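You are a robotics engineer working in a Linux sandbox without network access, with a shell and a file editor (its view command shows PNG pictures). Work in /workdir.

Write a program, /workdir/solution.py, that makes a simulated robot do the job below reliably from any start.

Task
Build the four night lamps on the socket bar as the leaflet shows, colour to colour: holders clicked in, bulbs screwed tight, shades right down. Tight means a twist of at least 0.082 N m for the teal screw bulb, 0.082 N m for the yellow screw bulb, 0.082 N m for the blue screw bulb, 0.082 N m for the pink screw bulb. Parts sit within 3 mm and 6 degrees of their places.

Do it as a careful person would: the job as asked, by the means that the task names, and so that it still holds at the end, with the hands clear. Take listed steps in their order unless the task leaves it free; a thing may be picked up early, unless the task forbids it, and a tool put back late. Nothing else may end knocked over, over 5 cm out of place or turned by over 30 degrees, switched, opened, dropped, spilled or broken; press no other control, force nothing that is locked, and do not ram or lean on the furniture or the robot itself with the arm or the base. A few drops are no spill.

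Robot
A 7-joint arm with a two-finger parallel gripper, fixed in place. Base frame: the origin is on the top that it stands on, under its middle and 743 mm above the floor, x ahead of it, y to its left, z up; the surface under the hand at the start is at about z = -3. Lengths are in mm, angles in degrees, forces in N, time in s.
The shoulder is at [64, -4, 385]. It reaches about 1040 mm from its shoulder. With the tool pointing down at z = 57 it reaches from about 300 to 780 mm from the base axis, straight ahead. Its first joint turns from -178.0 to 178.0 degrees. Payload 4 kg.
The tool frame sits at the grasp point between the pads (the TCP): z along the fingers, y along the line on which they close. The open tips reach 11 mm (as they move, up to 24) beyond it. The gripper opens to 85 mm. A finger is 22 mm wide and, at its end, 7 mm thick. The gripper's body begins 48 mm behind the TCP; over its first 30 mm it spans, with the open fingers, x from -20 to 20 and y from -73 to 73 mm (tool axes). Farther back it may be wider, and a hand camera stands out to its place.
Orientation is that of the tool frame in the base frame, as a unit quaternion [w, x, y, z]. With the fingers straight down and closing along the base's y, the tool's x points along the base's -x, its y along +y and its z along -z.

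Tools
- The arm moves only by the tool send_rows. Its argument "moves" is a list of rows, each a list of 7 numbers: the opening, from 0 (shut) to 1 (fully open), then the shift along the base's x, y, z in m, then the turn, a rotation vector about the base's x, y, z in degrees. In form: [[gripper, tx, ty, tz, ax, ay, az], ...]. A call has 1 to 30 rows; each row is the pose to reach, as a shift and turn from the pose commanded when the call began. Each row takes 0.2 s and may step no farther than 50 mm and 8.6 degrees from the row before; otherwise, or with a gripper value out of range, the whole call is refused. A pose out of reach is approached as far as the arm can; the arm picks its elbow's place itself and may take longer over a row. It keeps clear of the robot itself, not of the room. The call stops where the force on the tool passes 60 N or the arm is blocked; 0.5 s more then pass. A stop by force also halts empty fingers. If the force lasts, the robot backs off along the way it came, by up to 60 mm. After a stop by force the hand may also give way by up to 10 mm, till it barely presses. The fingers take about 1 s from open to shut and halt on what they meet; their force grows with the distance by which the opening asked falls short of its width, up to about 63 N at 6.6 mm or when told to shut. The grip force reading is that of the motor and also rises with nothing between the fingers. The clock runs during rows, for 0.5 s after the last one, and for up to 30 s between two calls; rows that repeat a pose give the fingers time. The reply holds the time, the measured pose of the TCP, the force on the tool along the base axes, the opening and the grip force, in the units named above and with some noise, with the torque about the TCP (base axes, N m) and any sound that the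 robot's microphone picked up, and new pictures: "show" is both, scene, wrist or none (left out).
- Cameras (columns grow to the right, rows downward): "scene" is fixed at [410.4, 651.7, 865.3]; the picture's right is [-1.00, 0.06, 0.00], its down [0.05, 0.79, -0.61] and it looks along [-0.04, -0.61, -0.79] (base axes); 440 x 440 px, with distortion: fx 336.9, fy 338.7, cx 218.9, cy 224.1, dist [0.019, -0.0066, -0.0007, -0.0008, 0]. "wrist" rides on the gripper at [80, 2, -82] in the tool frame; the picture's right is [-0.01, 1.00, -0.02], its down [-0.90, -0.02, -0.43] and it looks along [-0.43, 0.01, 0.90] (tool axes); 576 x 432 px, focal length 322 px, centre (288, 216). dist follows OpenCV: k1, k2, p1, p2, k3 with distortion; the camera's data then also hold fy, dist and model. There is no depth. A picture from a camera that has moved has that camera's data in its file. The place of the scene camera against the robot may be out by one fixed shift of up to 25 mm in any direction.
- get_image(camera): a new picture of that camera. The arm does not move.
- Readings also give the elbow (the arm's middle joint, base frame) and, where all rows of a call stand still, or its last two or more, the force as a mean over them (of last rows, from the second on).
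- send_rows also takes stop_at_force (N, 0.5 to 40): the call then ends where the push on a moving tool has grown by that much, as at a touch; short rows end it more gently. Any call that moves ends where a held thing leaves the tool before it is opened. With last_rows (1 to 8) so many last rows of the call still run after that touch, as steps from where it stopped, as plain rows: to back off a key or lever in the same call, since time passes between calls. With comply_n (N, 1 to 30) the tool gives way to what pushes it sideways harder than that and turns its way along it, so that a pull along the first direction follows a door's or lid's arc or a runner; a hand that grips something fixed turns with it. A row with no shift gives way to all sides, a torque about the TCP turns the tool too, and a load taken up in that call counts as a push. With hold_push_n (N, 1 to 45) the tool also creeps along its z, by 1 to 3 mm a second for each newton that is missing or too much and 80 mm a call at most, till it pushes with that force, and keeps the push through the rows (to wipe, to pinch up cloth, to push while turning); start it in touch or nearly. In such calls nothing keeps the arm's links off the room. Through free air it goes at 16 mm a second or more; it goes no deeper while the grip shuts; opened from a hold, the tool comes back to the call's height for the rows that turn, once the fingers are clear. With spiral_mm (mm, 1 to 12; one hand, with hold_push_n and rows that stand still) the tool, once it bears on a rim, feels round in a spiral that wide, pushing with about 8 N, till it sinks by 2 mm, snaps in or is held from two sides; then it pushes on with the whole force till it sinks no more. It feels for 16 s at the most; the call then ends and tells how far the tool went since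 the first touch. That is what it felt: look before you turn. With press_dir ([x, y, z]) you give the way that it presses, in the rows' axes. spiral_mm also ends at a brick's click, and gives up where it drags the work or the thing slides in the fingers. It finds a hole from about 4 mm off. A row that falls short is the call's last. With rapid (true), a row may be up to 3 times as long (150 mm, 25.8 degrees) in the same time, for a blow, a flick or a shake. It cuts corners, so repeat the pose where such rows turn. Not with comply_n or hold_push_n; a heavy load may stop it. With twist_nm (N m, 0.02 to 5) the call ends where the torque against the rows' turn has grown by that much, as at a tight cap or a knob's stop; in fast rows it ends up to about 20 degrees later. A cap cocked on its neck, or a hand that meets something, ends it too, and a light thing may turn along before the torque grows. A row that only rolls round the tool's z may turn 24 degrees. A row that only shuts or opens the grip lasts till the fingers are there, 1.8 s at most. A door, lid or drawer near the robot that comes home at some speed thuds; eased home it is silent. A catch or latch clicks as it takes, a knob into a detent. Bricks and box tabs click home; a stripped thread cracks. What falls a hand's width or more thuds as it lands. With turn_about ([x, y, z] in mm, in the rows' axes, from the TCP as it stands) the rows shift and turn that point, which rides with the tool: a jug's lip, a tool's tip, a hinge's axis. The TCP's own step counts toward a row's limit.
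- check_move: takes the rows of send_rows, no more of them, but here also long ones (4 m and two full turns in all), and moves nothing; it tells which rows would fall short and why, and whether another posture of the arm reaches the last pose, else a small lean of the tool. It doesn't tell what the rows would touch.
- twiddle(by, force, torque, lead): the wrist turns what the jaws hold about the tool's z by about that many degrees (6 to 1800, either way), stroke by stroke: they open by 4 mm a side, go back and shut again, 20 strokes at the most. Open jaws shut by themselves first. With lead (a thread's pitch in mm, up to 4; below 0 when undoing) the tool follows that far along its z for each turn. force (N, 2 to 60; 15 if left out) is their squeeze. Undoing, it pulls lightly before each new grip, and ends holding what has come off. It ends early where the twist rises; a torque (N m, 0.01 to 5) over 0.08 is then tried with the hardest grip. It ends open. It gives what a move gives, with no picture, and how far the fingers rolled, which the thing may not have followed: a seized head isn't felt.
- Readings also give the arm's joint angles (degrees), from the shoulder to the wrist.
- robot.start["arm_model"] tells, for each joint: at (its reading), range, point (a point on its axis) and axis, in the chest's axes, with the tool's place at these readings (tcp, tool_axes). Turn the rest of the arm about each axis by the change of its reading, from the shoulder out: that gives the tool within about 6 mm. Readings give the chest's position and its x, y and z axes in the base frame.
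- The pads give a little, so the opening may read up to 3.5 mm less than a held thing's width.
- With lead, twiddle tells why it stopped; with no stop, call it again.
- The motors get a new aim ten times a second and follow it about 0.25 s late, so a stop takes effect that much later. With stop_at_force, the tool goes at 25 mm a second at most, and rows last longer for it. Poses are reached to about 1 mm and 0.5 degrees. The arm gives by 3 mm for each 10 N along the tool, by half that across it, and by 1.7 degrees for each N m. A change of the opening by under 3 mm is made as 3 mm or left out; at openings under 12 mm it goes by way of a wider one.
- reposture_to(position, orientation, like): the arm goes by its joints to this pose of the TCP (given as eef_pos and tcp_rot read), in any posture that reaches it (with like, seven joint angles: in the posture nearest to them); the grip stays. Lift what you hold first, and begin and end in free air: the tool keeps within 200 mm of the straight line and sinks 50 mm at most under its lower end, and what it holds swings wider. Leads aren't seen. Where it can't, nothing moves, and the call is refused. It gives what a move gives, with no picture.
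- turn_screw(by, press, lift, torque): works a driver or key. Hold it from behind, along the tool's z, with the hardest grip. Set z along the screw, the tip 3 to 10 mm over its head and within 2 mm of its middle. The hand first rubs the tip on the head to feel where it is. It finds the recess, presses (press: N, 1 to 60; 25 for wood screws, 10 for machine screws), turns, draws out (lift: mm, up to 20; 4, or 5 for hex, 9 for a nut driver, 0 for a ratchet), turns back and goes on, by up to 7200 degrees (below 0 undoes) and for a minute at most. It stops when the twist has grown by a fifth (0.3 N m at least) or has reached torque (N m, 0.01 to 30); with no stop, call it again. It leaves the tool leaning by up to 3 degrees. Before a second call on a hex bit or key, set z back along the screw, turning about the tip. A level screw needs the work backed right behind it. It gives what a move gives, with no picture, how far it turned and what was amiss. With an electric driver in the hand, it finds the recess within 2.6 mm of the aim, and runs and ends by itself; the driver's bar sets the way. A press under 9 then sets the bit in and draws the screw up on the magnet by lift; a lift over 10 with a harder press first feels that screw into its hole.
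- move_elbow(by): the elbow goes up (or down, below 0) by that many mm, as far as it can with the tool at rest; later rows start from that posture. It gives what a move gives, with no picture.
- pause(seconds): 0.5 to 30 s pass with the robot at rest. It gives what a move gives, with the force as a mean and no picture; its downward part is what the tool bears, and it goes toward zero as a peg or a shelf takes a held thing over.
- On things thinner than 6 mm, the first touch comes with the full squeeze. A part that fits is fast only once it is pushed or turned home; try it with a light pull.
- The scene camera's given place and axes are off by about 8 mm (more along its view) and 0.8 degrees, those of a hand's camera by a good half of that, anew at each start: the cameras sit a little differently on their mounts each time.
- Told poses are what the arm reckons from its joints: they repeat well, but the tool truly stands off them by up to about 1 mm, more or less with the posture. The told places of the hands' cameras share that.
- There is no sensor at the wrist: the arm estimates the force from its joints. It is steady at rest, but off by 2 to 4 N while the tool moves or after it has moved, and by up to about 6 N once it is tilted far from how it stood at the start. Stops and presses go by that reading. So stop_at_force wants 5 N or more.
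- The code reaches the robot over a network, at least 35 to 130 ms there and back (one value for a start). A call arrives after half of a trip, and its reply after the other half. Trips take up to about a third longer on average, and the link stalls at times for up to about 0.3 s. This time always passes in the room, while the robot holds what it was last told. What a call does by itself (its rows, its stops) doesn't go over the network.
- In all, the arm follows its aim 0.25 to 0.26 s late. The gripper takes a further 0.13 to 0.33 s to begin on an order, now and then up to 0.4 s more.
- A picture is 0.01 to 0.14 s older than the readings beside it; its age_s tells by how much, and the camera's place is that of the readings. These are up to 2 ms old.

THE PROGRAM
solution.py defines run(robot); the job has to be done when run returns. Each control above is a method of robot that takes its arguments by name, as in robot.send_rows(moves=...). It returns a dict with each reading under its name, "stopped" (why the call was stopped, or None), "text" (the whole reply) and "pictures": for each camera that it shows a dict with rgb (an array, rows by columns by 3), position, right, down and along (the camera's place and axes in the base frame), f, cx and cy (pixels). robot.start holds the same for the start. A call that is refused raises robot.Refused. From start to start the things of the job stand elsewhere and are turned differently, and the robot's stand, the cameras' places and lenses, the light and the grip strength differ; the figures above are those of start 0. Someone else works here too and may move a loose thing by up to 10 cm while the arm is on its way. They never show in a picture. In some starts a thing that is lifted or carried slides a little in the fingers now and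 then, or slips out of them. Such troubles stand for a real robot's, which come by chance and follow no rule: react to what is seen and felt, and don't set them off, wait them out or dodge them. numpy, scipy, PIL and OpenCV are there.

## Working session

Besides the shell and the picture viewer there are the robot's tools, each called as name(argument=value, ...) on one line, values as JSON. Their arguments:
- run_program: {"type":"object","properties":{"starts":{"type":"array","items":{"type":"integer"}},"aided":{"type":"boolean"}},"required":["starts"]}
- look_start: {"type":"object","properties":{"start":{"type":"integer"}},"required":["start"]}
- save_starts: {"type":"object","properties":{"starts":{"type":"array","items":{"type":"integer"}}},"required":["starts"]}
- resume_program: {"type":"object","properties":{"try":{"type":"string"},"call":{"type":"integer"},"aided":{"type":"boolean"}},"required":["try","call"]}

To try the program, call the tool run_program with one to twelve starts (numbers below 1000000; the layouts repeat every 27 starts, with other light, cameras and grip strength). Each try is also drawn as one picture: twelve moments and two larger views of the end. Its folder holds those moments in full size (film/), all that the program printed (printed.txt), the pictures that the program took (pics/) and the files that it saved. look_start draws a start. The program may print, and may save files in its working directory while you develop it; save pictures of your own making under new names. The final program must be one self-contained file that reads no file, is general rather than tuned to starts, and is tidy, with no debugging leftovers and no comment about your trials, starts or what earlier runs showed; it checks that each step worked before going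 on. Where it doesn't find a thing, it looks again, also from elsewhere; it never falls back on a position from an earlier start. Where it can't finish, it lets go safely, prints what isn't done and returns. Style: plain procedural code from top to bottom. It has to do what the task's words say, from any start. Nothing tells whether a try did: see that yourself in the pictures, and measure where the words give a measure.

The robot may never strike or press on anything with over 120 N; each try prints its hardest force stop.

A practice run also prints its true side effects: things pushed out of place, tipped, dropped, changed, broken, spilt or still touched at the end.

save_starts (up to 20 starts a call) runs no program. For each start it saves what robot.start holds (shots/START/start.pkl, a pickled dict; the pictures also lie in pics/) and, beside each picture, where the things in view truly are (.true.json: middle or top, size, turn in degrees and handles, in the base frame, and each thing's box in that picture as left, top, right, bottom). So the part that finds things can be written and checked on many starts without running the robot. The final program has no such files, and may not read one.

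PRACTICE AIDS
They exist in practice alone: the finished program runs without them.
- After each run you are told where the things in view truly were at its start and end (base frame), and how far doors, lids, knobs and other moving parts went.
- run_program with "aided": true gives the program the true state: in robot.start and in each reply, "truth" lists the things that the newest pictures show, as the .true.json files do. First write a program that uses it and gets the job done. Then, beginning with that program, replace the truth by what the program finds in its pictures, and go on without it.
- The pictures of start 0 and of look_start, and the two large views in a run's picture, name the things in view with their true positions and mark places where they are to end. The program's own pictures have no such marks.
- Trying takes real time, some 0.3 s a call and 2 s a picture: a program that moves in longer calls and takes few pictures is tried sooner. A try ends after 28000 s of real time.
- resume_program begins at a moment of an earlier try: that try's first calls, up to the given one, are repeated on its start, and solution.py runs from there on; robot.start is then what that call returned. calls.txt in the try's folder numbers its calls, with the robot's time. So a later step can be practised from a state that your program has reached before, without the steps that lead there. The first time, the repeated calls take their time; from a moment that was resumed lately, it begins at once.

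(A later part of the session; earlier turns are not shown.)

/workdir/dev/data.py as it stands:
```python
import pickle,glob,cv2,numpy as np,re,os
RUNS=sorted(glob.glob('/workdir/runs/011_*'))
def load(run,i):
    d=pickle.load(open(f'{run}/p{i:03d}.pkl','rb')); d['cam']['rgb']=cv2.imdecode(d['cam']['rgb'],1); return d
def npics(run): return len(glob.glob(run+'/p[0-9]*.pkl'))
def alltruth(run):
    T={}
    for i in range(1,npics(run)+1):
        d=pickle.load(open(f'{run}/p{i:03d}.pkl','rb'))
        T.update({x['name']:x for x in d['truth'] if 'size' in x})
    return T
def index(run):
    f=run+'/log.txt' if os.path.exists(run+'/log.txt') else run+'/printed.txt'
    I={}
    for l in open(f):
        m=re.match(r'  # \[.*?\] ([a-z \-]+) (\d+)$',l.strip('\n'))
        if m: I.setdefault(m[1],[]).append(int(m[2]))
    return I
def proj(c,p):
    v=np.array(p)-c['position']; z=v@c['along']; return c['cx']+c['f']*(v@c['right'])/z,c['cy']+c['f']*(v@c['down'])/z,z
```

```bash
cd /workdir && cat src/10_base.py src/20_sight.py
```

```text
"""Builds the four night lamps on the socket bar: holders, then bulbs, then shades.

Lengths are in mm and angles in degrees. A pose is a 4 x 4 matrix in the base frame.
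All that is known about the robot and the table lives in one dict, called w.
"""
import itertools

import cv2
import numpy as np
from numpy.lib.stride_tricks import sliding_window_view
from scipy.spatial.transform import Rotation

COLOURS = ("teal", "yellow", "blue", "pink")
KINDS = ("holder", "bulb", "shade")
TIGHT = 0.082
UP = np.array([0.0, 0.0, 1.0])

# The labels that a pixel can get, and their ranges of hue and saturation.
TEAL, YELLOW, BLUE, PINK, WOOD, WHITE, TABLE, OTHER, HIDDEN = range(9)
HUES = ((TABLE, 95, 190, 0.075, 0.28), (WOOD, 5, 48, 0.2, 1), (TEAL, 164, 208, 0.38, 1),
        (YELLOW, 36, 62, 0.54, 1), (BLUE, 214, 262, 0.38, 1), (PINK, 315, 358, 0.4, 1))
BAR, RACK = ("bar", WHITE), ("rack", WOOD)

# Leeways for fits: a loose part, a standing one, a thing flat on the table, and the bar as a camera target.
LOOSE = (10, 10, 10, 25, 25, 25)
UPRIGHT = (10, 10, 10, 0, 0, 0)
FLAT = (10, 10, 0, 0, 0, 5)
CALIBRATING = (20, 20, 20, 0, 0, 5, 0.1, 6, 6, 6, 0.5, 0.5, 0.5)

MAP_STEP = 5.0
MAP_CELLS = np.dstack(np.meshgrid(np.arange(-600, 1100, MAP_STEP), np.arange(-900, 1100, MAP_STEP))).astype(np.float32)

# The robot.
SHOULDER = np.array([60.0, 0.0, 385.0])
UPPER_ARM, FOREARM, HAND = 420.8, 314.3, 309.5
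NEAREST, FARTHEST = 252.0, 728.0
JOINT_LIMITS = np.array([160, 105, 100, 147, 160, 113, 162])
ASKEW = 28.0

# The wrist's radius and the tool's lean (None: as they are) after setting out and before arriving, the plainest first.
DETOURS = [((radius, None),) * 2 for radius in (None, 470, 380, 320)] + list(
    itertools.product(((450, 0), (330, 0), (290, -50)), repeat=2))
WIDE, SHUT = 85.0, 2.0
AMPLE = 30.0
APPROACH = 45.0
BEARING_DOWN = 4.0
FINGERS_DOWN = np.diag([1.0, -1.0, -1.0])


class Setback(Exception):
    """A step did not work; whoever catches this looks again and tries anew."""


# ---------------------------------------------------------------- geometry

def unit(v):
    v = np.asarray(v, float)
    return v / np.maximum(np.linalg.norm(v, axis=-1, keepdims=True), 1e-9)


def heading(angle):
    return np.array([np.cos(np.radians(angle)), np.sin(np.radians(angle)), 0.0])


def bearing(v):
    return np.degrees(np.arctan2(v[1], v[0]))


def wrap(angle, period=360.0):
    return (angle + period / 2) % period - period / 2


def turn(vector):
    return cv2.Rodrigues(np.radians(np.asarray(vector, float)))[0]


def turn_between(a, b):
    """The rotation vector, in base axes, that leads from pose a to pose b."""
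    return Rotation.from_matrix(b[:3, :3] @ a[:3, :3].T).as_rotvec(degrees=True)


def angle_between(a, b):
    return np.degrees(np.arccos(np.clip(np.sum(unit(a) * unit(b), axis=-1), -1, 1)))


def swing(a, b):
    """The shortest rotation that lays direction a on direction b."""
    return turn(unit(np.cross(a, b)) * angle_between(a, b))


def pose(position=(0, 0, 0), rotation=None):
    result = np.eye(4)
    result[:3, 3] = position
    if rotation is not None:
        result[:3, :3] = rotation
    return result


def inverse(a):
    return np.linalg.inv(a)


def shifted(a, shift):
    result = a.copy()
    result[..., :3, 3] += shift
    return result


def turned_about(a, point, vector):
    rotation = turn(vector)
    return pose(point - rotation @ point, rotation) @ a


def place(a, points):
    return np.asarray(points, float) @ a[:3, :3].T + a[:3, 3]


def distance(a, b):
    return np.linalg.norm(a[:3, 3] - b[:3, 3])


def blend(a, b, share):
    return pose(a[:3, 3] + share * (b[:3, 3] - a[:3, 3]), turn(share * turn_between(a, b)) @ a[:3, :3])


# ---------------------------------------------------------------- pictures

def camera_pose(data):
    return pose(data["position"], Rotation.from_matrix(np.array([data["right"], data["down"], data["along"]]).T).as_matrix())


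def as_shot(w, data):
    return {"raw": data["rgb"], "tool": camera_pose(data) @ inverse(w["told mount"]), "gap": w["gap"],
            "focal": data["f"], "middle": np.array([data["cx"] - 0.5, data["cy"] - 0.5])}


def camera(w, shot):
    return shot["tool"] @ w["mount"]


def project(w, shot, points):
    """Where points show in a picture, and how deep they lie."""
    eye = camera(w, shot)
    local = (points - eye[:3, 3]) @ eye[:3, :3]
    depth = np.maximum(local[..., 2:], 5.0)
    return shot["middle"] + shot["focal"] * local[..., :2] / depth, depth[..., 0]


def rays(w, shot, pixels):
    flat = (pixels - shot["middle"]) / shot["focal"]
    return unit(np.concatenate([flat, np.ones_like(flat[..., :1])], axis=-1) @ camera(w, shot)[:3, :3].T)


def sample(image, pixels, beyond=0):
    """An image's values at pixels: interpolated for colours, the nearest for labels."""
    grid = np.clip(pixels, -99, 9999).astype(np.float32).reshape(-1, pixels.shape[-2], 2)
    mode = cv2.INTER_LINEAR if image.dtype == np.float32 else cv2.INTER_NEAREST
    values = cv2.remap(image, grid, None, mode, borderValue=beyond)
    return values.reshape(pixels.shape[:-1] + image.shape[2:])


def paint(w, shot, image, pieces, value, margin):
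    """Fills the outlines of convex pieces, grown by a margin in pixels."""
    for piece in pieces:
        pixels, depth = project(w, shot, piece)
        if depth.min() > 5:
            hull = cv2.convexHull(np.round(pixels).astype(np.int32))
            cv2.fillConvexPoly(image, hull, value)
            cv2.polylines(image, [hull], True, value, 2 * margin + 1)


def finger_pieces(gap):
    half, tip = gap / 2, fingertip(gap)
    pad = cuboid((-11, half, tip - 38), (11, half + 7.5, tip))
    rib = cuboid((-8, half + 7, tip - 48), (8, half + 15, tip - 6))
    knuckle = np.vstack([cuboid((-19, half + 2, tip - 52), (19, half + 32, tip - 38)),
                         cuboid((-19, 8, -85), (19, 66, -75))])
    return [piece * (1, side, 1) for piece in (pad, rib, knuckle) for side in (-1, 1)]


def develop(w, shot):
    """Balances a picture's colours and gives each pixel a label; thin marks on white are stronger than they look."""
    shot["rgb"] = (shot["raw"] / w["white"]).astype(np.float32)
    hue, strength, light = cv2.split(cv2.cvtColor(cv2.GaussianBlur(shot["rgb"], (0, 0), 0.8), cv2.COLOR_RGB2HSV))
    white = ((strength < 0.09) & (light > 0.55)).astype(np.uint8)
    thin_marks = cv2.morphologyEx(white, cv2.MORPH_BLACKHAT, np.ones((15, 15), np.uint8))
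    strength = np.minimum(strength * (1 + 0.8 * thin_marks), 1)
    labels = np.where(white, WHITE, OTHER).astype(np.uint8)
    for label, low, high, weakest, strongest in HUES:
        labels[((hue - low) % 360 < high - low) & (strength > weakest) & (strength <= strongest)
               & (strength * light > 0.022)] = label
    paint(w, shot, labels, [place(shot["tool"], piece) for piece in finger_pieces(shot["gap"])], HIDDEN, 3)
    shot["labels"] = labels
    return shot


# ---------------------------------------------------------------- fitting outlines to pictures

def socket(w, colour, bar=None):
    return (w["at"][BAR] if bar is None else bar) @ pose((SOCKETS[w["order"].index(colour)] * w["scale"], 0, 0))


def solid(w, thing, frame):
    return [place(frame, piece * w["scale"]) for piece in SHAPES[thing[0]]]


def labels_for(w, shot, thing):
    """A picture's labels, with all hidden that may cover this thing or be mistaken for it."""
    labels = shot["labels"].copy()
    if thing not in (BAR, w["held"]):
        labels[(labels < len(COLOURS)) & (labels != thing[1])] = HIDDEN
    for other, frame in w["at"].items():
        if other != thing and other[0] in KINDS and (other[1] == thing[1] or thing == BAR):
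            paint(w, shot, labels, solid(w, other, shot["tool"] @ w["in_hand"] if other == w["held"] else frame), HIDDEN, 2)
    if thing[0] in KINDS:
        ring = np.zeros_like(labels)
        paint(w, shot, ring, [place(socket(w, thing[1]), RING * w["scale"])], 1, 1)
        paint(w, shot, ring, [place(socket(w, thing[1]), RING_HOLE * w["scale"] * 0.95)], 0, 0)
        labels[ring > 0] = HIDDEN
    return labels


def outline(w, shot, pieces, covers=()):
    """Points on the joint outline of convex pieces, and its outward normals, where no cover lies beside it."""
    points, normals, sides = [], [], []
    for piece in [*pieces, *covers]:
        pixels = project(w, shot, piece)[0]
        hull = cv2.convexHull(pixels.astype(np.float32), returnPoints=False)[:, 0]
        steps = pixels[np.roll(hull, -1)] - pixels[hull]
        marks = np.concatenate([[0], np.cumsum(np.hypot(*steps.T))])
        count = int(np.clip(marks[-1] / 4, 16, 70))
        where = np.interp((np.arange(count) + 0.5) / count * marks[-1], marks, np.arange(len(marks)))
        index = np.minimum(where.astype(int), len(hull) - 1)
        outward = unit(steps[:, ::-1] * (1, -1))
        points.append(piece[hull][index] + (where - index)[:, None] * (piece[np.roll(hull, -1)] - piece[hull])[index])
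        normals.append(outward[index])
        sides.append((outward, np.sum(outward * pixels[hull], axis=1)))
    points, normals = np.vstack(points[:len(pieces)]), np.vstack(normals[:len(pieces)])
    beside = project(w, shot, points)[0] + 1.5 * normals
    free = np.all([(beside @ outward.T - reach).max(axis=1) > 0 for outward, reach in sides], axis=0)
    return points[free], normals[free]


def contours(w, shot, thing, frame):
    """A thing's outline as points, normals and the label that lies inside."""
    covers = [place(frame, THREAD * w["scale"])] if thing[0] == "bulb" else []
    lines = [(*outline(w, shot, solid(w, thing, frame), covers), thing[1])]
    if thing == BAR:
        for colour in w["order"]:
            for circle, side in ((RING, 1), (RING_HOLE, -1)):
                points, normals = outline(w, shot, [place(socket(w, colour, frame), circle * w["scale"])])
                lines.append((points, side * normals, colour))
    return (np.vstack([points for points, _, _ in lines]), np.vstack([normals for _, normals, _ in lines]),
            np.concatenate([np.full(len(points), label) for points, _, label in lines]))


def seek_edges(shot, labels, pixels, normals, inside, reach):
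    """Searches along normals for the label's end: how far out it is, if it was found, if it could be seen."""
    window = max(3, reach // 2)
    steps = np.arange(-reach - window, reach + window) + 0.5
    seen = sample(labels, pixels[:, None] + steps[:, None] * normals[:, None], HIDDEN)
    own = seen == inside[:, None]
    offsets, rows = np.arange(-reach, reach + 1), np.arange(len(pixels))
    contrast = sliding_window_view(own, 2 * window, axis=1) @ np.repeat([1.0, -1.0], window) / window
    best = np.argmax(contrast - 0.2 * np.abs(offsets) / reach, axis=1)
    near = sliding_window_view(seen == HIDDEN, 6, axis=1).any(axis=2)[:, window - 3:]
    visible = ~near[:, reach]
    found = visible & (contrast[rows, best] > 0.6) & ~near[rows, best]
    fine = offsets[best][:, None] + np.arange(-3, 3.1, 0.5)
    colours = sample(shot["rgb"], pixels[:, None] + fine[..., None] * normals[:, None])
    change = np.sum((colours[:, 2:] - colours[:, :-2]) ** 2, axis=2) ** 1.5 + 1e-12
    return np.sum(change * fine[:, 1:-1], axis=1) / change.sum(axis=1), found, visible


def fit(w, views, thing, frame, leeway, reaches=(9, 5, 3, 0, 0), axes=np.eye(3)):
    """Moves a thing till its outline lies on the edges in (picture, labels) pairs.

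    The leeway tells how far each value may be off: shift and turn along the axes and, if given, the size
    of all things and the shift and turn of the camera on the hand. Each round looks for edges as far as its
    reach. Returns the pose and the share of the outline that agrees.
    """
    leeway = np.pad(np.asarray(leeway, float), (0, 13 - len(leeway)))
    screens = blocks(w, RACK, w["at"][RACK])[1:] if thing[0] in KINDS else []
    moved, agreement = np.zeros(13), 0.0
    for reach in reaches:
        slopes, misses, spans, expected = [], [], [], 8
        for shot, labels in views:
            span = int(np.clip(reach * shot["focal"] / project(w, shot, frame[:3, 3])[1], 3, 40))
            points, normals, inside = contours(w, shot, thing, frame)
            pixels, depth = project(w, shot, points)
            offsets, found, visible = seek_edges(shot, labels, pixels, normals, inside, span)
            eye, arm = camera(w, shot), points - frame[:3, 3]
            visible &= ~screened(points, eye[:3, 3], screens)
            found &= visible
            local = np.column_stack([normals * shot["focal"], -np.sum(normals * (pixels - shot["middle"]), axis=1)])
            slope = local / depth[:, None] @ eye[:3, :3].T
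            slopes.append(np.column_stack([
                slope @ axes, np.radians(np.cross(arm, slope)) @ axes, np.sum(slope * arm, axis=1),
                -slope @ eye[:3, :3], np.radians(np.cross(slope, points - eye[:3, 3])) @ eye[:3, :3]])[found])
            misses.append(offsets[found])
            spans += [span] * found.sum()
            expected += 0.95 * visible.sum() + 0.05 * len(visible)
        slopes, misses = np.vstack(slopes) * leeway, np.concatenate(misses)
        step = np.zeros(13)
        for strictness in (1, 1.5, 2, 2.5):
            weighted = slopes.T * 0.5 / (1 + (strictness * (misses - slopes @ step) / spans) ** 2) ** 2
            step = np.linalg.solve(weighted @ slopes + np.eye(13), weighted @ misses - moved)
        agreement = np.sum(np.exp(-((misses - slopes @ step) / 1.5) ** 2)) / expected
        moved += step
        change = step * leeway
        frame = shifted(turned_about(frame, frame[:3, 3], axes @ change[3:6]), axes @ change[:3])
        w["scale"] *= 1 + change[6]
        w["mount"] = w["mount"] @ pose(change[7:10], turn(change[10:]))
    return frame, agreement
```

```bash
cd /workdir && cat src/25_finding.py; cat dev/h.py; ls runs | tail -40; ls runs/024_start1013
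```

```text
def edge_strength(w, shot, thing, frame, shifts):
    """For each of some shifts of a held part, how strong a picture's edges are along its whole outline."""
    thread = [place(frame, THREAD * w["scale"])] if thing[0] == "bulb" else []
    points, normals = outline(w, shot, solid(w, thing, frame) + thread)
    pixels = project(w, shot, points + shifts[..., None, :])[0]
    image = np.sqrt(cv2.GaussianBlur(shot["rgb"], (0, 0), 1.0))
    across, along = [np.linalg.norm(sample(image, pixels + way) - sample(image, pixels - way), axis=-1)
                     for way in (normals, normals[:, ::-1] * (1, -1))]
    return np.tanh(np.maximum(across - 1.5 * along, 0) / 0.06).mean(axis=-1)


# ---------------------------------------------------------------- finding things in pictures

def spots(w, views, colour):
    """Places where blobs of a colour lie, each with its size and the number of pictures that agree on it."""
    sights = []
    for number, (shot, labels) in enumerate(views):
        _, _, stats, centres = cv2.connectedComponentsWithStats((labels == colour).astype(np.uint8))
        eye = camera(w, shot)
        for area, ray in zip(stats[1:, cv2.CC_STAT_AREA], rays(w, shot, centres[1:])):
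            spread = np.sqrt(area * (ray @ eye[:3, 2]) ** 3) / shot["focal"]
            if ray[2] < -0.3 and spread * eye[2, 3] / -ray[2] > 14:
                sights.append((number, spread, *eye[:3, 3], *ray))
    sights = np.array(sights).reshape(-1, 8)
    spreads, eyes, ways = sights[:, 1], sights[:, 2:5], sights[:, 5:]
    heights = w["table"] + np.arange(0, 125, 4.0)
    ranges = (heights - eyes[:, 2:]) / ways[:, 2:]
    points, sizes = eyes[:, None] + ranges[..., None] * ways[:, None], ranges * spreads[:, None]
    offsets = points[:, :, None] - eyes
    misses = np.linalg.norm(np.cross(offsets, ways), axis=-1) / (6 + 0.1 * np.abs(sizes[..., None]))
    ratios = np.log(np.linalg.norm(offsets, axis=-1) * spreads / np.maximum(sizes[..., None], 1) + 1e-9) / 0.5
    votes = np.exp(-misses ** 2 - ratios ** 2) * (1 - np.abs(heights - w["table"] - 25) / 2000)[:, None]
    result, unused = [], np.ones(len(sights), bool)
    while unused.any():
        support = votes @ unused * unused[:, None]
        best = np.unravel_index(np.argmax(support - ~unused[:, None]), support.shape)
        result.append((points[best], sizes[best], support[best]))
        unused &= votes[best] < 0.1
        unused[best[0]] = False
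    return result


def clearest(w, views, point, count):
    """The pictures that show a point best: near, uncovered and from different sides."""
    around = point + np.array([20 * heading(a) for a in range(0, 360, 45)])
    sights = np.array([camera(w, shot)[:3, 3] - point for shot, _ in views])
    worth = np.array([np.mean(sample(shot["labels"], project(w, shot, around)[0], HIDDEN) != HIDDEN) ** 2
                      for shot, _ in views]) / np.linalg.norm(sights, axis=1)
    chosen = []
    while len(chosen) < count and worth.max() > 0:
        best = np.argmax(worth)
        chosen.append(views[best])
        worth *= np.clip(angle_between(sights, sights[best]) / 25, 0.05, 1)
        worth[best] = 0
    return chosen


def match(w, views, thing, point):
    """The pose of a part near a point, whichever way it rests, and its agreement."""
    views = clearest(w, views, point, 4)
    if not views:
        return pose(point), 0.0
    trials = [(pose(point, rest), 0, leeway, odds) for rest, leeway, odds in RESTS[thing[0]]]
    for count, reaches in ((4, (10, 6, 3, 0)), (1, (5, 3, 0, 0))):
        trials = [(*fit(w, views, thing, frame, leeway, reaches), leeway, odds) for frame, _, leeway, odds in trials]
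        worth = [agreement * odds * (1 + 0.4 * in_rack(w, thing, frame)) for frame, agreement, _, odds in trials]
        trials = [trials[i] for i in np.argsort(worth)[::-1][:count]]
    return trials[0][:2]


def in_rack(w, thing, frame):
    """Whether a part stands upright over the rack, as high as it does in its hole."""
    x, y, z = place(inverse(w["at"][RACK]), frame[:3, 3]) / w["scale"]
    return (thing[0] in IN_RACK and abs(x) < 70 and abs(y) < 120 and abs(z - IN_RACK[thing[0]]) < 4
            and angle_between(frame[:3, 2], UP) < 6)


def candidates(w, shots, thing):
    """Poses at which the pictures may show a part, each with its agreement, the likeliest first."""
    views = [(shot, labels_for(w, shot, thing)) for shot in shots]
    smallest, largest = BLOB_SIZES[thing[0]]
    found = []
    for point, size, support in spots(w, views, thing[1]):
        if smallest < size < largest and len(found) < 4 and room_at(point, [w["leaflet"]]) > 4 and on_table(w, point) > 0:
            frame, agreement = match(w, views, thing, point)
            found.append((frame, agreement * min(1, 0.55 + 0.25 * support)))
    LOG(w, "candidates", thing, [(round(float(a), 2), f[:3, 3].round().tolist()) for f, a in found])  #DEV
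    return sorted([entry for entry in found if entry[1] > 0.35], key=lambda entry: -entry[1])


def with_pins(w, shots, frame):
    """Rolls a lying holder's pose about its axis till its two pins lie between edges in the pictures."""
    rolls = np.arange(180)
    pins = np.array([[side * PIN_OFFSET * heading(roll) + z * UP for side in (-1, 1) for z in range(-32, -19)]
                     for roll in rolls])
    points, score = place(frame, pins * w["scale"]), np.zeros(len(rolls))
    for shot in shots:
        across = unit(np.cross(frame[:3, 2], points - camera(w, shot)[:3, 3]))
        stripes = [sample(shot["rgb"], project(w, shot, points + across * offset * w["scale"])[0])
                   for offset in (-2.6, -1.3, 1.3, 2.6)]
        steps = [np.linalg.norm(np.log((stripes[i] + 0.05) / (stripes[i + 1] + 0.05)) @ (np.eye(3) - 0.25), axis=-1)
                 for i in (0, 2)]
        score += np.sqrt(np.sqrt(steps[0] * steps[1])).mean(axis=1)
    return frame @ pose(rotation=turn(UP * rolls[np.argmax(score)]))


def right_way_up(w, shots, thing, frame):
    """Of a shade's two ends only the top shows its colour: turns its pose over if the pictures say so."""
    turned_over, votes = frame @ pose(4.3 * w["scale"] * UP, FINGERS_DOWN), 0.0
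    rim = np.vstack([np.linspace((23, -20, 31), (23, 20, 31), 6) @ turn(UP * side) for side in (0, 90, 180, 270)])
    for (sign, trial), shot in itertools.product(((1, frame), (-1, turned_over)), shots):
        points = place(trial, rim * w["scale"])
        facing = trial[:3, 2] @ unit(camera(w, shot)[:3, 3] - points.mean(axis=0))
        seen = sample(shot["labels"], project(w, shot, points)[0], HIDDEN)
        votes += sign * max(facing - 0.2, 0) * (np.mean(seen == thing[1]) - 0.6 * np.mean(seen != HIDDEN))
    return frame if votes >= 0 else turned_over


def find_bar(w, shots):
    """Finds the row of four evenly spaced colours: the bar's rough pose, its size and the order of its colours."""
    views = [(shot, shot["labels"]) for shot in shots]
    choices = [[point for point, size, support in spots(w, views, colour) if size > 18 and support > 1.3][:6]
               for colour in range(len(COLOURS))]
    rows = []
    for points in map(np.array, itertools.product(*choices)):
        along = np.linalg.svd(points - points.mean(axis=0))[2][0]
        order = np.argsort(points @ along)
        stretch, middle = np.polyfit(SOCKETS, points[order], 1)
        if 0.8 < np.linalg.norm(stretch) < 1.2:
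            error = np.abs(points[order] - middle - np.outer(SOCKETS, stretch))[:, :2].max()
            rows.append((error, order.tolist(), stretch, middle))
    if not rows or min(row[0] for row in rows) > 15:
        raise Setback("the socket bar is not in sight")
    _, order, stretch, middle = min(rows, key=lambda row: row[0])
    return pose(middle, turn(UP * bearing(stretch))), np.linalg.norm(stretch), order


def top_view(w, shots, label, height):
    """A map of a level plane: for each cell, how many pictures show the label there, and how many show it at all."""
    points = np.dstack([MAP_CELLS, np.full(MAP_CELLS.shape[:2], height)])
    seen = np.array([sample(shot["labels"], project(w, shot, points)[0], HIDDEN) for shot in shots])
    return np.sum(seen == label, axis=0), np.sum(seen != HIDDEN, axis=0)


def patches(mask, width):
    """The outlines of a map's patches that are at least so many cells wide, the largest first."""
    mask = cv2.morphologyEx(mask.astype(np.uint8), cv2.MORPH_OPEN, np.ones((width, width), np.uint8))
    borders = sorted(cv2.findContours(mask, cv2.RETR_EXTERNAL, cv2.CHAIN_APPROX_NONE)[0], key=cv2.contourArea)
    return [MAP_CELLS[border[:, 0, 1], border[:, 0, 0]] for border in borders[::-1]]


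def map_table(w, shots):
    """Notes where the table ends and, for each cell, how much bare table lies around it."""
    bare, seen = top_view(w, shots, TABLE, w["table"])
    bare = cv2.medianBlur((bare > 0.4 * seen).astype(np.uint8), 3)
    areas = [patch for patch in patches(bare, 7) if cv2.contourArea(patch) > 150 ** 2]
    if not areas:
        raise Setback("the table is not in sight")
    w["table edge"] = cv2.boxPoints(cv2.minAreaRect(np.vstack(areas)))
    w["bare"] = cv2.distanceTransform(bare, cv2.DIST_L2, 5) * MAP_STEP


def on_table(w, point):
    return cv2.pointPolygonTest(w["table edge"], (float(point[0]), float(point[1])), True)


def walls(w):
    """A wall may stand at the table's edges behind the leaflet and behind the rack."""
    result, corners = [], np.pad(w["table edge"], ((0, 0), (0, 1)))
    for middle in (corners + np.roll(corners, 1, axis=0)) / 2:
        outward = unit(middle - corners.mean(axis=0))
        if max(outward @ unit(-w["leaflet"][0][:3, 2] * (1, 1, 0)), outward @ unit((w["at"][RACK] - w["at"][BAR])[:3, 3])) > 0.7:
            result.append(block(pose(middle, turn(UP * bearing(outward))), (5, -2000, -100), (500, 2000, 2000)))
    return result


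def find_rack(w, shots):
    """Fits the board with the two rails to each patch of wood and keeps the best."""
    views = [(shot, shot["labels"]) for shot in shots]
    wood, seen = top_view(w, shots, WOOD, w["table"] + 15)
    trials = []
    for patch in patches(wood > 0.3 * seen, 3)[:5]:
        middle, sides, angle = cv2.minAreaRect(patch)
        if 110 < min(sides) and max(sides) < 330 and on_table(w, middle) > 0:
            for yaw in angle + 90 * (sides[0] > sides[1]) + np.array([0, 180]):
                start = pose((*middle, w["table"]), turn(UP * yaw))
                trials.append(fit(w, clearest(w, views, start[:3, 3], 5), RACK, start, FLAT, (20, 12, 6, 0, 0)))
    LOG(w, "rack", [(round(float(a), 2), f[:3, 3].round().tolist()) for f, a in trials])  #DEV
    frame, agreement = max(trials, key=lambda trial: trial[1], default=(None, 0))
    if agreement < 0.4:
        raise Setback("the bulb board is not in sight")
    return frame


def print_points(w, shots):
    """Points in space of the fine detail that pairs of pictures share."""
    sift, matcher = cv2.SIFT_create(700), cv2.BFMatcher()
    features = [sift.detectAndCompute(cv2.cvtColor(shot["raw"], cv2.COLOR_RGB2GRAY),
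                                      (shot["labels"] != HIDDEN).astype(np.uint8)) for shot in shots]
    points = [np.zeros((0, 3))]
    for (a, (keys_a, marks_a)), (b, (keys_b, marks_b)) in itertools.combinations(zip(shots, features), 2):
        base = camera(w, b)[:3, 3] - camera(w, a)[:3, 3]
        if min(len(keys_a), len(keys_b)) < 2 or not 70 < np.linalg.norm(base) < 400:
            continue
        pairs = [first for first, second in matcher.knnMatch(marks_a, marks_b, 2) if first.distance < 0.8 * second.distance]
        from_a = rays(w, a, np.array([keys_a[pair.queryIdx].pt for pair in pairs]).reshape(-1, 2))
        from_b = rays(w, b, np.array([keys_b[pair.trainIdx].pt for pair in pairs]).reshape(-1, 2))
        across = np.cross(from_a, from_b)
        ranges = np.sum(np.cross(base, from_b) * across, axis=1) / (np.sum(across ** 2, axis=1) + 1e-9)
        meet = (np.abs(unit(across) @ base) < 2.5) & (ranges > 100) & (ranges < 900)
        points.append(camera(w, a)[:3, 3] + ranges[meet, None] * from_a[meet])
    return np.vstack(points)


def find_leaflet(w, shots):
    """The leaflet on its easel as an obstacle: the steep plane that holds the most print, as far as it is paper."""
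    points = print_points(w, shots)
    points = points[points[:, 2] > w["table"] + 15]
    if len(points) < 30:
        raise Setback("the leaflet is not in sight")
    a, b, c = points[np.random.default_rng(0).integers(len(points), size=(3, 1500))]
    normals = unit(np.cross(b - a, c - a))
    near = np.abs(points @ normals.T - np.sum(normals * a, axis=1)) < 4
    points = points[near[:, np.argmax(near.sum(axis=0) * (np.abs(np.abs(normals[:, 2]) - 0.5) < 0.3))]]
    middle = points.mean(axis=0)
    normal = np.linalg.svd(points - middle, full_matrices=False)[2][2]
    normal *= np.sign(normal[2])
    across = unit(np.cross(UP, normal))
    upward = np.cross(normal, across)
    frame = pose(middle - upward * (middle[2] - w["table"]) / upward[2], np.column_stack([across, upward, normal]))
    marks = np.arange(-360, 360, 4.0)
    foot = place(frame, [[(mark, up, 0) for mark in marks] for up in range(8, 130, 6)])
    seen = np.vstack([sample(shot["labels"], project(w, shot, foot)[0], HIDDEN) for shot in shots])
    paper = np.sum(seen == WHITE, axis=0) / np.maximum(np.sum(seen != HIDDEN, axis=0), 1)
    balance = np.cumsum(paper - 0.45 * np.median(paper[np.abs(marks) < 60]))
    left, right = marks[np.argmin(balance[marks < 0])], marks[marks >= 0][np.argmax(balance[marks >= 0])]
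    LOG(w, "leaflet", len(points), frame[:3, 3], left, right)  #DEV
    return block(frame, (left - 4, -120, -0.4 * (right - left)), (right + 6, 0.76 * (right - left), 2))


import sys,glob,time; sys.path.insert(0,'/workdir/dev')
from data import *
np.set_printoptions(suppress=True,precision=2,linewidth=200)
def LOG(w,*a):
    if VERB: print('   #',*[np.round(x,2) if isinstance(x,(np.ndarray,float)) else x for x in a])
VERB=False
for _f in sorted(glob.glob('/workdir/src/[0-9]*.py')): exec(compile(open(_f).read(),_f,'exec'))
NAME={'holder':'plug-in holder','bulb':'screw bulb','shade':'mini shade'}
def tname(t): return {'bar':'socket bar','rack':'bulb board'}.get(t[0]) or COLOURS[t[1]]+' '+NAME[t[0]]
def world(run):
    D=[load(run,i) for i in range(1,npics(run)+1)]
    w=dict(gap=85.,held=None,at={},scale=1.0,order=[0,1,2,3])
    w['told mount']=inverse(D[0]['tool'])@camera_pose(D[0]['cam']); w['mount']=w['told mount']
    S=[as_shot(w,d['cam']) for d in D]
    px=np.concatenate([s['raw'][::3,::3].reshape(-1,3) for s in S[:11]]).astype(float); px=px[px.max(1)<250]; m=px.min(1); w['white']=np.median(px[m>np.percentile(m,92)],0)
    return w,[None]+[develop(w,s) for s in S],alltruth(run),index(run)
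PAL=np.uint8([(0,200,200),(255,230,0),(0,0,255),(255,0,160),(140,80,30),(255,255,255),(60,130,80),(60,60,60),(0,0,0)])
def overlay(w,shot,thing,frame,size=None,z=3):
    pts,n,ins=contours(w,shot,thing,frame); px,d=project(w,shot,pts)
    off,found,vis=seek_edges(shot,labels_for(w,shot,thing),px,n,ins,3)
    c=project(w,shot,frame[:3,3])[0] if size else shot['middle']
    W,H=(size,size) if size else (576,432)
    M=np.float32([[z,0,z*(W/2-c[0])],[0,z,z*(H/2-c[1])]])
    I=cv2.warpAffine(np.uint8(255*(shot['raw']/255.)**0.75),M,(int(W*z),int(H*z)),flags=cv2.INTER_CUBIC)
    for p,f,v in zip(px,found,vis):
        q=M@np.append(p,1); cv2.circle(I,(int(np.clip(q[0]+.5,-99,9999)),int(np.clip(q[1]+.5,-99,9999))),1,(0,255,0) if f else (255,0,0) if v else (255,255,255),-1)
    return I
def sheet(ims,cols,out='/workdir/view/m1.png'):
    h=max(i.shape[0] for i in ims); ww=max(i.shape[1] for i in ims)
    M=np.zeros((h*((len(ims)+cols-1)//cols),ww*cols,3),np.uint8)
    for k,i in enumerate(ims): M[h*(k//cols):h*(k//cols)+i.shape[0],ww*(k%cols):ww*(k%cols)+i.shape[1]]=i
    cv2.imwrite(out,M[...,::-1])
def calibrated(run):
    w,S,T,I=world(run); B=T['socket bar']
    f=pose((*B['centre'][:2],B['foot_top_z'][1]),turn(UP*B['yaw']))
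    for V in (S[1:12],S[1:12]+[S[i] for i in I['bar']],S[1:12]+[S[i] for i in I['bar']]):
        f,a=fit(w,[(x,x["labels"]) for x in V],BAR,f,CALIBRATING,(14,8,4,0,0))
    w['at'][BAR]=f; w['table']=f[2,3]-32*w['scale']
    for s in S[1:]: develop(w,s)
    map_table(w,S[1:12]); w['at'][RACK]=find_rack(w,S[1:12])
    return w,S,T,I
OFF={'holder':8.5,'bulb':9.7,'shade':0}
def truthfit(w,S,T,I,t):
    x=T[tname(t)]; V=[(S[i],labels_for(w,S[i],t)) for i in I.get(tname(t),[])]
    if not V: return None,0,V
    k=I[tname(t)]; V+=[(S[i],labels_for(w,S[i],t)) for i in range(12,len(S)) if i not in k and 30<project(w,S[i],np.array(x['centre']))[0][0]<540 and 30<project(w,S[i],np.array(x['centre']))[0][1]<330 and project(w,S[i],np.array(x['centre']))[1]<260]
    Rs=[turn(UP*x['yaw'])] if x['tilt']<30 else [turn(UP*a)@turn((0,x['tilt'],0)) for a in range(0,360,30)]
    best=max((fit(w,V[:2],t,pose(x['centre']+R[:,2]*OFF[t[0]]*w['scale'],R),[10,10,10,20,20,20]) for R in Rs),key=lambda r:r[1])
    return *fit(w,V,t,best[0],LOOSE,(3,0,0,0)),V
def ERR(*a): pass
def saved(run,i):
    d=load('/workdir/runs/'+run,i); w=d['state']; w['gap']=d['gap']
    T={x['name']:x for x in d['truth'] or [] if 'size' in x}
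    return w,develop(w,as_shot(w,d['cam'])),T
def revive(run,i):
    w,s,T=saved(run,i)
    if 'Fake' not in globals(): exec(open('/workdir/dev/fake.py').read(),globals())
    w['robot']=Fake(w); w['robot'].start=pickle.load(open('/workdir/shots/5/start.pkl','rb'))
    sh=[develop(w,as_shot(dict(w,gap=85),load('/workdir/runs/'+run,k)['cam'])) for k in range(1,12)]; map_table(w,sh)
    return w,s,T
def surveyed(run,blur=0):
    D=[load(run,i) for i in range(1,12)]
    w=dict(gap=85.,held=None,at={},scale=1.0,order=[0,1,2,3],table=0.)
    w['told mount']=inverse(D[0]['tool'])@camera_pose(D[0]['cam']); w['mount']=w['told mount']
    if blur:
        for d in D: d['cam']['rgb']=cv2.GaussianBlur(d['cam']['rgb'],(0,0),blur)
    shots=[as_shot(w,d['cam']) for d in D]
    pixels = np.vstack([shot["raw"][::3, ::3].reshape(-1, 3) for shot in shots])
    pixels = pixels[pixels.max(axis=1) < 250]
    w["white"] = np.median(pixels[pixels.min(axis=1) >= np.percentile(pixels.min(axis=1), 92)], axis=0)
    for s in shots: develop(w,s)
    T={x['name']:x for d in D for x in d['truth'] or [] if 'size' in x}
    return w,shots,T
def crop(w,s,img,point,size=110,z=2.5,near=False):
    c=project(w,s,np.asarray(point,float))[0]; M=np.float32([[z,0,z*(size/2-c[0])],[0,z,z*(size/2-c[1])]])
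    return cv2.warpAffine(img,M,(int(size*z),int(size*z)),flags=cv2.INTER_NEAREST if near else cv2.INTER_CUBIC)
def inhand_list(pat):
    out=[]
    for f in sorted(glob.glob('/workdir/runs/%s/log.txt'%pat)):
        L=open(f).read().split('\n')
        for i,l in enumerate(L):
            if '] in hand' in l:
                ih=re.search(r'IH \[(.*?)\] t(\d+)/(\d+)',L[i-1]); kind=re.search(r"\('(\w+)', (\d)",L[i+1])
                if ih: out.append((f.split('/')[-2],int(re.search(r'\|p(\d+)',l)[1]),(kind[1],int(kind[2])),np.array(ih[1].split(),float),int(ih[3])))
    return out
022_start46
022_start52
022_start57
022_start65
022_start66
022_start68
022_start72
022_start73
022_start74
022_start75
022_start77
023_start1000
023_start1001
023_start1002
023_start1003
023_start1004
023_start1005
023_start1006
023_start1007
023_start1008
023_start1009
023_start1010
023_start1011
024_start1012
024_start1013
024_start1014
024_start1015
024_start1016
024_start1017
024_start1018
024_start1019
024_start1020
024_start1021
024_start1022
024_start1023
025_start1007
025_start1012
025_start1013
026_start1013
027_start1013
calls.txt
film
film.png
pics
printed.txt
solution.py
```

```bash
cd /workdir && cat src/15_things.py && cat src/30_space.py
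```

```text
# ---------------------------------------------------------------- the things, at their usual size
# A thing is named by (kind, label). A part's frame lies in the middle of its coloured body, with z up as it
# is built in and a holder's x through its pins. The bar's frame lies on its top, the rack's on the table.

def lathe(*profile):
    return np.array([radius * heading(a) + height * UP for radius, height in profile for a in range(0, 360, 10)])


def cuboid(low, high):
    return np.array(list(itertools.product(*zip(low, high))), float)


def name(thing):
    return "%s %s" % (COLOURS[thing[1]], thing[0])


def wall(side):
    """One side of a shade: a stack of sticks with round ends."""
    post = lathe((5.1, -26.7), (5.1, 31))[::3]
    return np.vstack([post + (27.2, 22.9, 0), post + (-27.2, 22.9, 0)]) @ turn(UP * side)


SOCKETS = (-144.0, -48.0, 48.0, 144.0)
RING, RING_HOLE = lathe((30, 0)), lathe((21, 0))
BAR_HEIGHT, PIN_OFFSET, PITCH = 32.0, 8.0, 2.9
THREAD = lathe((6.8, -18), (6.8, -33.5), (3, -37.7))

# What the things take up, as boxes or the cylinders that fill them.
BOXES = {
    "holder": (((-14.4, -14.4, -17.6), (14.4, 14.4, 18)), ((-19.4, -19.4, -6.4), (19.4, 19.4, -2.5)),
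               ((-10, -10, -35), (10, 10, -17.6))),
    "bulb": (((-13, -13, -15), (13, 13, 18.4)), ((-7, -7, -37.7), (7, 7, -15))),
    "shade": (((-32, -32, -32), (32, 32, 32)),),
    "bar": (((-195, -40, -BAR_HEIGHT), (195, 40, 0)),),
    "rack": (((-80, -125, 0), (80, 125, 9)), ((17, -118, 9), (67, 118, 27)), ((-62, -118, 9), (-22, 118, 25))),
}

# What shows in a thing's colour, as convex pieces.
SHAPES = {
    "holder": [lathe((13.5, -17.6), (14.4, -16.7), (14.4, -6.4)), lathe((14.4, -2.5), (14.4, 16.4), (13.1, 18)),
               lathe((18.9, -6.4), (19.4, -5.9), (19.4, -3), (18.9, -2.5))],
    "bulb": [lathe((7.4, -18.5), (13, -10), (12.4, 7), (11.7, 11.5), (9.6, 14.9), (5.9, 17.3), (0, 18.1))],
    "shade": [cuboid((-26, -26, -26.7), (26, 26, 31))] + [wall(side) for side in (0, 90, 180, 270)],
    "bar": [cuboid(*BOXES["bar"][0]) * (1, 1, 0)],
    "rack": [cuboid(*box) for box in BOXES["rack"]],
}

# A carried part as balls (x, y, z, radius).
BALLS = {
    "holder": np.array([(0, 0, 6, 18), (0, 0, -5, 20), (0, 0, -26, 12)], float),
    "bulb": np.array([(0, 0, 6, 14), (0, 0, -9, 14), (0, 0, -30, 9)], float),
    "shade": np.array([(*corner, 21) for corner in cuboid((-17, -17, -17), (17, 17, 17))]),
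}

# The ways a part may rest, each with a leeway and how likely it is, and the width of its blob in a picture.
LYING = [turn(UP * a) @ turn((0, 90, 0)) for a in range(0, 360, 45)]
RESTS = {
    "holder": [(np.eye(3), UPRIGHT, 1.1), (np.eye(3), LOOSE, 1), (FINGERS_DOWN, LOOSE, 0.9)]
    + [(rest, LOOSE, 1) for rest in LYING],
    "bulb": [(np.eye(3), UPRIGHT, 1.2), (np.eye(3), LOOSE, 1)] + [(rest, LOOSE, 1) for rest in LYING],
    "shade": [(turn(UP * a), LOOSE, 1) for a in (0, 30, 60)] + [(rest, LOOSE, 0.88) for rest in LYING[:4]],
}
BLOB_SIZES = {"holder": (20, 52), "bulb": (14, 48), "shade": (40, 115)}

# The share of its outline that has to agree with close pictures; a bulb mirrors what is round it.
CONVINCING = {"holder": 0.52, "bulb": 0.42, "shade": 0.45}

# For each part: its width in the fingers, its two ends along z, and in how many turns it fits its place.
WIDTH = {"holder": 28.8, "bulb": 26.0, "shade": 56.0}
ENDS = {"holder": (-35.0, 18.0), "bulb": (-37.7, 18.4), "shade": (-32.0, 32.0)}
SYMMETRY = {"holder": 2, "bulb": 36, "shade": 4}

# Its height over the table in the rack, and over the bar when it is home.
IN_RACK = {"holder": 44.7, "bulb": 46.7}
HOME = {"holder": 17.8, "bulb": 56.6, "shade": 47.3}

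# How far above its home it is clear of the lamp, has found its way in, and is lowered to at first.
CLEAR = {"holder": 17.5, "bulb": 17.0, "shade": 60.0}
INSIDE = {"holder": 10.0, "bulb": 11.5, "shade": 8.0}
SET_DOWN = {"holder": 3.0, "bulb": 5.0, "shade": 2.5}

# By how much the fingers are told to close on it, and by how much they open to let it go.
SQUEEZE = {"holder": 8.0, "bulb": 6.0, "shade": 6.0}
RELEASE = {"holder": 14.0, "bulb": 12.0, "shade": 14.0}


# ---------------------------------------------------------------- room for the arm

def fingertip(gap):
    """How far the fingertips reach beyond the TCP at an opening."""
    return np.sqrt(57.15 ** 2 - (gap / 2 - 5.2) ** 2) - 32.5


def pad_points(gap):
    """The fingers' ends as balls without a radius, in the tool frame."""
    rim = [(x, 0) for x in (-11, -5.5, 0, 5.5, 11)] + [(x, z) for x in (-11, 11) for z in (6, 12, 19, 27, 37)]
    points = [(x, y, z) for x, z in rim for y in (0, 7.5)]
    points += [(x, y, z) for x in (-7, 7) for y, z in ((10, 6), (12.5, 12), (14.5, 19), (15, 27), (15, 35))]
    return np.array([(x, side * (gap / 2 + y), fingertip(gap) - z, 0.0) for x, y, z in points for side in (-1, 1)])


def hand_balls(w, gap):
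    """The hand behind the pads as balls (x, y, z, radius) in the tool frame."""
    half, tip = gap / 2, fingertip(gap)
    inner = np.linspace((half + 7.6, tip - 44.5), (13.2, -77.5), 4)[:3]
    outer = np.linspace((half + 25.6, tip - 51), (55 + 7 * gap / WIDE, -63 - 24 * gap / WIDE), 3)
    balls = [(0, 0, -100, 38), (0, 0, -125, 42), (-43, 0, -115, 24), (-43, 0, -140, 24)]
    balls += [(0, 0, z, 48) for z in (-165, -200, -235, -270, -310)]
    balls += [(58, y, -158, 22) for y in (-30, 0, 30)]
    balls.append((*place(w["mount"], (0, 0, -22)), 27))
    for side in (-1, 1):
        balls += [(x, side * y, z, 8) for y, z in inner for x in (-12, 12)]
        balls += [(x, side * y, z, 8) for y, z in outer for x in (-7, 7)]
        balls.append((0, side * 22, -87, 26))
    return np.array(balls, float)


def block(frame, low, high, is_round=False):
    """An obstacle: a box in a frame, or the cylinder along z that fills it."""
    low, high = np.asarray(low, float), np.asarray(high, float)
    return frame @ pose((low + high) / 2), (high - low) / 2, is_round


def blocks(w, thing, frame):
    return [block(frame, np.multiply(low, w["scale"]), np.multiply(high, w["scale"]), thing[0] in ("holder", "bulb"))
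            for low, high in BOXES[thing[0]]]


def stand():
    """The robot's own foot, its column, and the pole beside it."""
    return [block(pose(), (-100, -135, -20), (135, 220, 115)), block(pose(), (5, -55, 0), (115, 55, 440), True),
            block(pose(), (-95, 140, 0), (-5, 230, 1200), True)]


def surroundings(w, without=()):
    """All obstacles, save the things named and the one in the fingers."""
    return w["fixtures"] + [obstacle for thing, frame in w["at"].items() if thing != w["held"] and thing not in without
                            for obstacle in blocks(w, thing, frame)]


def screened(points, eyes, obstacles):
    """Whether the lines of sight between points and eyes pass through an obstacle's box."""
    hit = np.zeros(np.broadcast_shapes(points.shape, eyes.shape)[:-1], bool)
    for frame, half, _ in obstacles:
        start, way = (points - frame[:3, 3]) @ frame[:3, :3], (eyes - points) @ frame[:3, :3] + 1e-9
        a, b = (-half - start) / way, (half - start) / way
        hit |= np.maximum(np.minimum(a, b).max(axis=-1), 0) < np.minimum(np.maximum(a, b).min(axis=-1), 1)
    return hit


def room_at(points, obstacles, radii=0.0):
    """The distance of balls round points from the nearest obstacle, negative inside one and AMPLE at the most."""
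    room, far = np.full(points.shape[:-1], AMPLE), AMPLE + np.max(radii)
    if not room.size:
        return room
    corners = cuboid(points.reshape(-1, 3).min(axis=0), points.reshape(-1, 3).max(axis=0))
    for frame, half, is_round in obstacles:
        bounds = (corners - frame[:3, 3]) @ frame[:3, :3]
        if np.any(bounds.min(axis=0) > half + far) or np.any(bounds.max(axis=0) < -half - far):
            continue
        local = np.abs((points - frame[:3, 3]) @ frame[:3, :3])
        z = local[..., 2] - half[2]
        if is_round:
            x, y = np.hypot(local[..., 0], local[..., 1]) - half[0], -1e3
        else:
            x, y = local[..., 0] - half[0], local[..., 1] - half[1]
        outside = np.sqrt(np.maximum(x, 0) ** 2 + np.maximum(y, 0) ** 2 + np.maximum(z, 0) ** 2)
        room = np.minimum(room, outside + np.minimum(np.maximum(np.maximum(x, y), z), 0) - radii)
    return room


def room_for(poses, balls, obstacles):
    """For each pose, the least room that a set of balls riding on it has."""
    poses = np.asarray(poses).reshape(-1, 4, 4)
    centres = balls[:, :3] @ poses[:, :3, :3].transpose(0, 2, 1) + poses[:, None, :3, 3]
    return room_at(centres, obstacles, balls[:, 3]).min(axis=1)


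def posture(tools):
    """For tool poses, with the elbow up: stretch, wrist bend, wrist twist, wrist and forearm direction."""
    tools = np.asarray(tools).reshape(-1, 4, 4)
    wrist = tools[:, :3, 3] - HAND * tools[:, :3, 2]
    span = wrist - SHOULDER
    stretch = np.linalg.norm(span, axis=1)
    outward = unit(span * (1, 1, 0))
    corner = np.clip((stretch ** 2 + FOREARM ** 2 - UPPER_ARM ** 2) / (2 * stretch * FOREARM), -1, 1)
    slope = (np.arcsin(span[:, 2] / stretch) - np.arccos(corner))[:, None]
    forearm = outward * np.cos(slope) + UP * np.sin(slope)
    back = UP * np.cos(slope) - outward * np.sin(slope)
    relative = np.stack([back, np.cross(forearm, back), forearm], axis=1) @ tools[:, :3, :3]
    bend = np.degrees(np.arccos(np.clip(relative[:, 2, 2], -1, 1)))
    twist = np.degrees(np.arctan2(relative[:, 1, 0] - relative[:, 0, 1], relative[:, 0, 0] + relative[:, 1, 1]))
    return stretch, bend, twist, wrist, forearm


def strain(tools):
    """How awkward tool poses are for the arm: 0 when easy, infinite when out of reach."""
    stretch, bend, twist, wrist, _ = posture(tools)
    sweep = bearing((wrist - SHOULDER).T)
    radius = np.linalg.norm((wrist - SHOULDER)[:, :2], axis=1)
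    cost = (np.abs(twist) / 100) ** 4 + np.maximum(0, stretch - 690) / 30 + np.maximum(0, 275 - stretch) / 25
    reached = ((stretch > NEAREST) & (stretch < FARTHEST) & (radius > 190) & (bend < 110)
               & (np.abs(twist) < 150) & (sweep > -140) & (sweep < 95))
    return np.where(reached, cost, np.inf)


def arm_room(w, tools, gap, obstacles):
    """For each tool pose, the room left for the hand's body and the forearm."""
    wrist, forearm = posture(tools)[3:]
    along = wrist[:, None] - forearm[:, None] * np.array([60.0, 120.0, 180.0])[:, None]
    return np.minimum(room_for(tools, hand_balls(w, gap), obstacles), room_at(along, obstacles, 55).min(axis=1))


def total_room(w, tools, gap, obstacles):
    """The room left for all that moves, with what the fingers hold."""
    room = np.minimum(arm_room(w, tools, gap, obstacles), room_for(tools, pad_points(gap), obstacles))
    if w["held"]:
        room = np.minimum(room, room_for(np.asarray(tools) @ w["in_hand"], BALLS[w["held"][0]] * w["scale"], obstacles))
    return room


def to_polar(tool):
    """A tool pose as the wrist's sweep and radius, the TCP's height, the lean and the spin."""
    span = tool[:3, 3] - HAND * tool[:3, 2] - SHOULDER
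    local = turn(-UP * bearing(span)) @ tool[:3, :3]
    lean = unit(np.cross(-UP, local[:, 2])) * angle_between(-UP, local[:, 2])
    spin = bearing(turn(-lean) @ local[:, 0])
    return np.array([bearing(span), np.hypot(span[0], span[1]), tool[2, 3], lean[0], lean[1], spin])


def from_polar(polar):
    sweep, radius, height, lean_x, lean_y, spin = polar
    rotation = turn(UP * sweep) @ turn((lean_x, lean_y, 0)) @ turn(UP * spin) @ FINGERS_DOWN
    position = SHOULDER + radius * heading(sweep) + HAND * rotation[:, 2]
    return pose((position[0], position[1], height), rotation)


def arc(start, goal):
    """A path round the robot's column on which the last joint keeps inside its range."""
    a, b = to_polar(start), to_polar(goal)
    for polar, twist in zip((a, b), posture([start, goal])[2]):
        polar[5] = wrap(polar[5] + twist) - twist
    count = int(np.max(np.abs(b - a) / (3, 20, 20, 4, 4, 8))) + 2
    return [from_polar(polar) for polar in np.linspace(a, b, count)]


def line(start, goal):
    count = int(max(distance(start, goal) / 15, np.linalg.norm(turn_between(start, goal)) / 4)) + 2
    return [blend(start, goal, share) for share in np.linspace(0, 1, count)]


def paced(path, pace):
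    """Spreads rows along a path, at most pace mm apart, with a soft start and stop."""
    steps = [max(distance(a, b) / pace, np.linalg.norm(turn_between(a, b)) / 8.0) for a, b in zip(path, path[1:])]
    marks = np.concatenate([[0], np.cumsum(steps)])
    if marks[-1] < 1e-3:
        return []
    speeds = np.ones(int(np.ceil(marks[-1] + 1.1)))
    speeds[0], speeds[-1] = 0.5, 0.4
    where = np.interp(np.cumsum(speeds) / speeds.sum() * marks[-1], marks, np.arange(len(path)))
    index = np.minimum(where.astype(int), len(path) - 2)
    return [blend(path[i], path[i + 1], at - i) for i, at in zip(index, where)]


def raised(tool, height, radius=None, lean=None):
    """The pose lifted to a height, with another lean and radius if given, as far as the arm allows it."""
    polar = to_polar(tool)
    if height <= polar[2] and radius is None:
        return tool
    polar[2] = max(polar[2], height)
    if lean is not None:
        polar[3:5] = 0, lean
    rise = polar[2] - HAND * from_polar(polar)[2, 2] - SHOULDER[2]
    polar[1] = np.clip(radius or polar[1], np.sqrt(max((NEAREST + 1) ** 2 - rise ** 2, 0)),
                       np.sqrt((FARTHEST - 1) ** 2 - rise ** 2))
    return from_polar(polar)


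def lowest_way(w, start, goal, gap, detour):
    """The lowest free way between two poses, as rows: up, in, across, out and down."""
    obstacles = surroundings(w)
    margins = np.minimum(total_room(w, [start, goal], gap, obstacles) - 2.5, 8)
    for height in np.arange(min(start[2, 3], goal[2, 3]), 480, 20):
        corners = [raised(start, height), raised(start, height, *detour[0]),
                   raised(goal, height, *detour[1]), raised(goal, height)]
        margin = 16 if height < 400 else 8
        if total_room(w, corners, gap, obstacles).min() > margin:
            up, down, across = line(start, corners[0]), line(corners[-1], goal), list(map(arc, corners, corners[1:]))
            if any(total_room(w, leg, gap, obstacles).min() < least for leg, least in zip((up, down), margins)):
                break
            if total_room(w, sum(across, []), gap, obstacles).min() > margin:
                return [row for leg in (up, *across, down) for row in paced(leg, 28 if w["held"] else 42)] + [goal]
    return None


def arm_at(w, joints):
    """At some joint angles: the tool's pose, a point on each joint's axis, and how each joint moves the tool."""
    model, frame, points, axes = w["robot"].start["arm_model"], w["chest"], [], []
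    for point, axis, change in zip(np.array(model["point"]), np.array(model["axis"]), joints - model["at"]):
        points.append(place(frame, point))
        axes.append(frame[:3, :3] @ axis)
        frame = frame @ turned_about(np.eye(4), point, axis * change)
    tool = frame @ pose(model["tcp"], np.transpose(model["tool_axes"]))
    return tool, np.array(points), np.hstack([np.cross(axes, tool[:3, 3] - points) / 1000, axes])


def swivel(joints):
    """How far the elbow leans to the side."""
    return np.degrees(np.arcsin(abs(np.prod(np.sin(np.radians(joints[1:3]))))))


def is_askew(joints, limit=ASKEW):
    """Whether the elbow wants raising; with a straight wrist that would only whirl the hand's joints."""
    return swivel(joints) > limit and abs(joints[5]) > 20


def joint_track(w, joints, path):
    """Yields joint angles and joint places along a path: they move as little as they can, and an elbow askew is raised."""
    joints = np.array(joints, float)
    for goal in path:
        for _ in range(60 * int(is_askew(joints))):
            idle = 4 * np.linalg.svd(arm_at(w, joints)[2])[0][:, -1]
            joints = min(joints + idle, joints - idle, key=swivel)
            if swivel(joints) < 12:
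                break
        for _ in range(6):
            tool, points, slopes = arm_at(w, joints)
            miss = np.append((goal - tool)[:3, 3] / 1000, np.radians(turn_between(tool, goal)))
            step = np.degrees(slopes @ np.linalg.solve(slopes.T @ slopes + 1e-4 * np.eye(6), miss))
            joints = joints + step * min(1, 5 / (np.abs(step[:6]).max() + 1e-9))
            if np.abs(step[:6]).max() < 5:
                break
        yield joints, points


def follow(w, joints, path, slack=0):
    """The joint angles along a path, or None if a joint or a link runs out of room."""
    track, points = map(np.array, zip(*joint_track(w, joints, path)))
    links = np.vstack([np.linspace(points[:, 2], points[:, 3], 4), np.linspace(points[:, 3], points[:, 5], 7)])
    room = room_at(links, w["fixtures"], 48).min(axis=0)
    in_range = np.all(np.abs(track) < np.maximum(JOINT_LIMITS, np.abs(joints) + 2) + slack)
    return track if in_range and room.min() > min(8, room[0] - 3) - min(slack, 12) else None


def route(w, start, joints, goal, gap, onward=(), slack=0):
    """A free way to a pose that also lets the arm go onward from it: its rows and the last joint angles, or None."""
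    best, least = None, np.inf
    for rank, detour in enumerate(DETOURS):
        if least < 1.5 + rank / 2:
            break
        rows = lowest_way(w, start, goal, gap, detour)
        track = follow(w, joints, [*rows, *onward], slack) if rows else None
        if track is not None:
            climb = max(row[2, 3] for row in rows) - max(start[2, 3], goal[2, 3])
            whirl = np.abs(np.diff(track[:, 4], prepend=joints[4])).max()
            cost = rank / 4 + max(climb, 0) / 80 + (track[-1, 4] / 90) ** 4 + max(whirl - 25, 0) / 12
            if cost < least:
                best, least = (rows, track[-1]), cost
    return best
```

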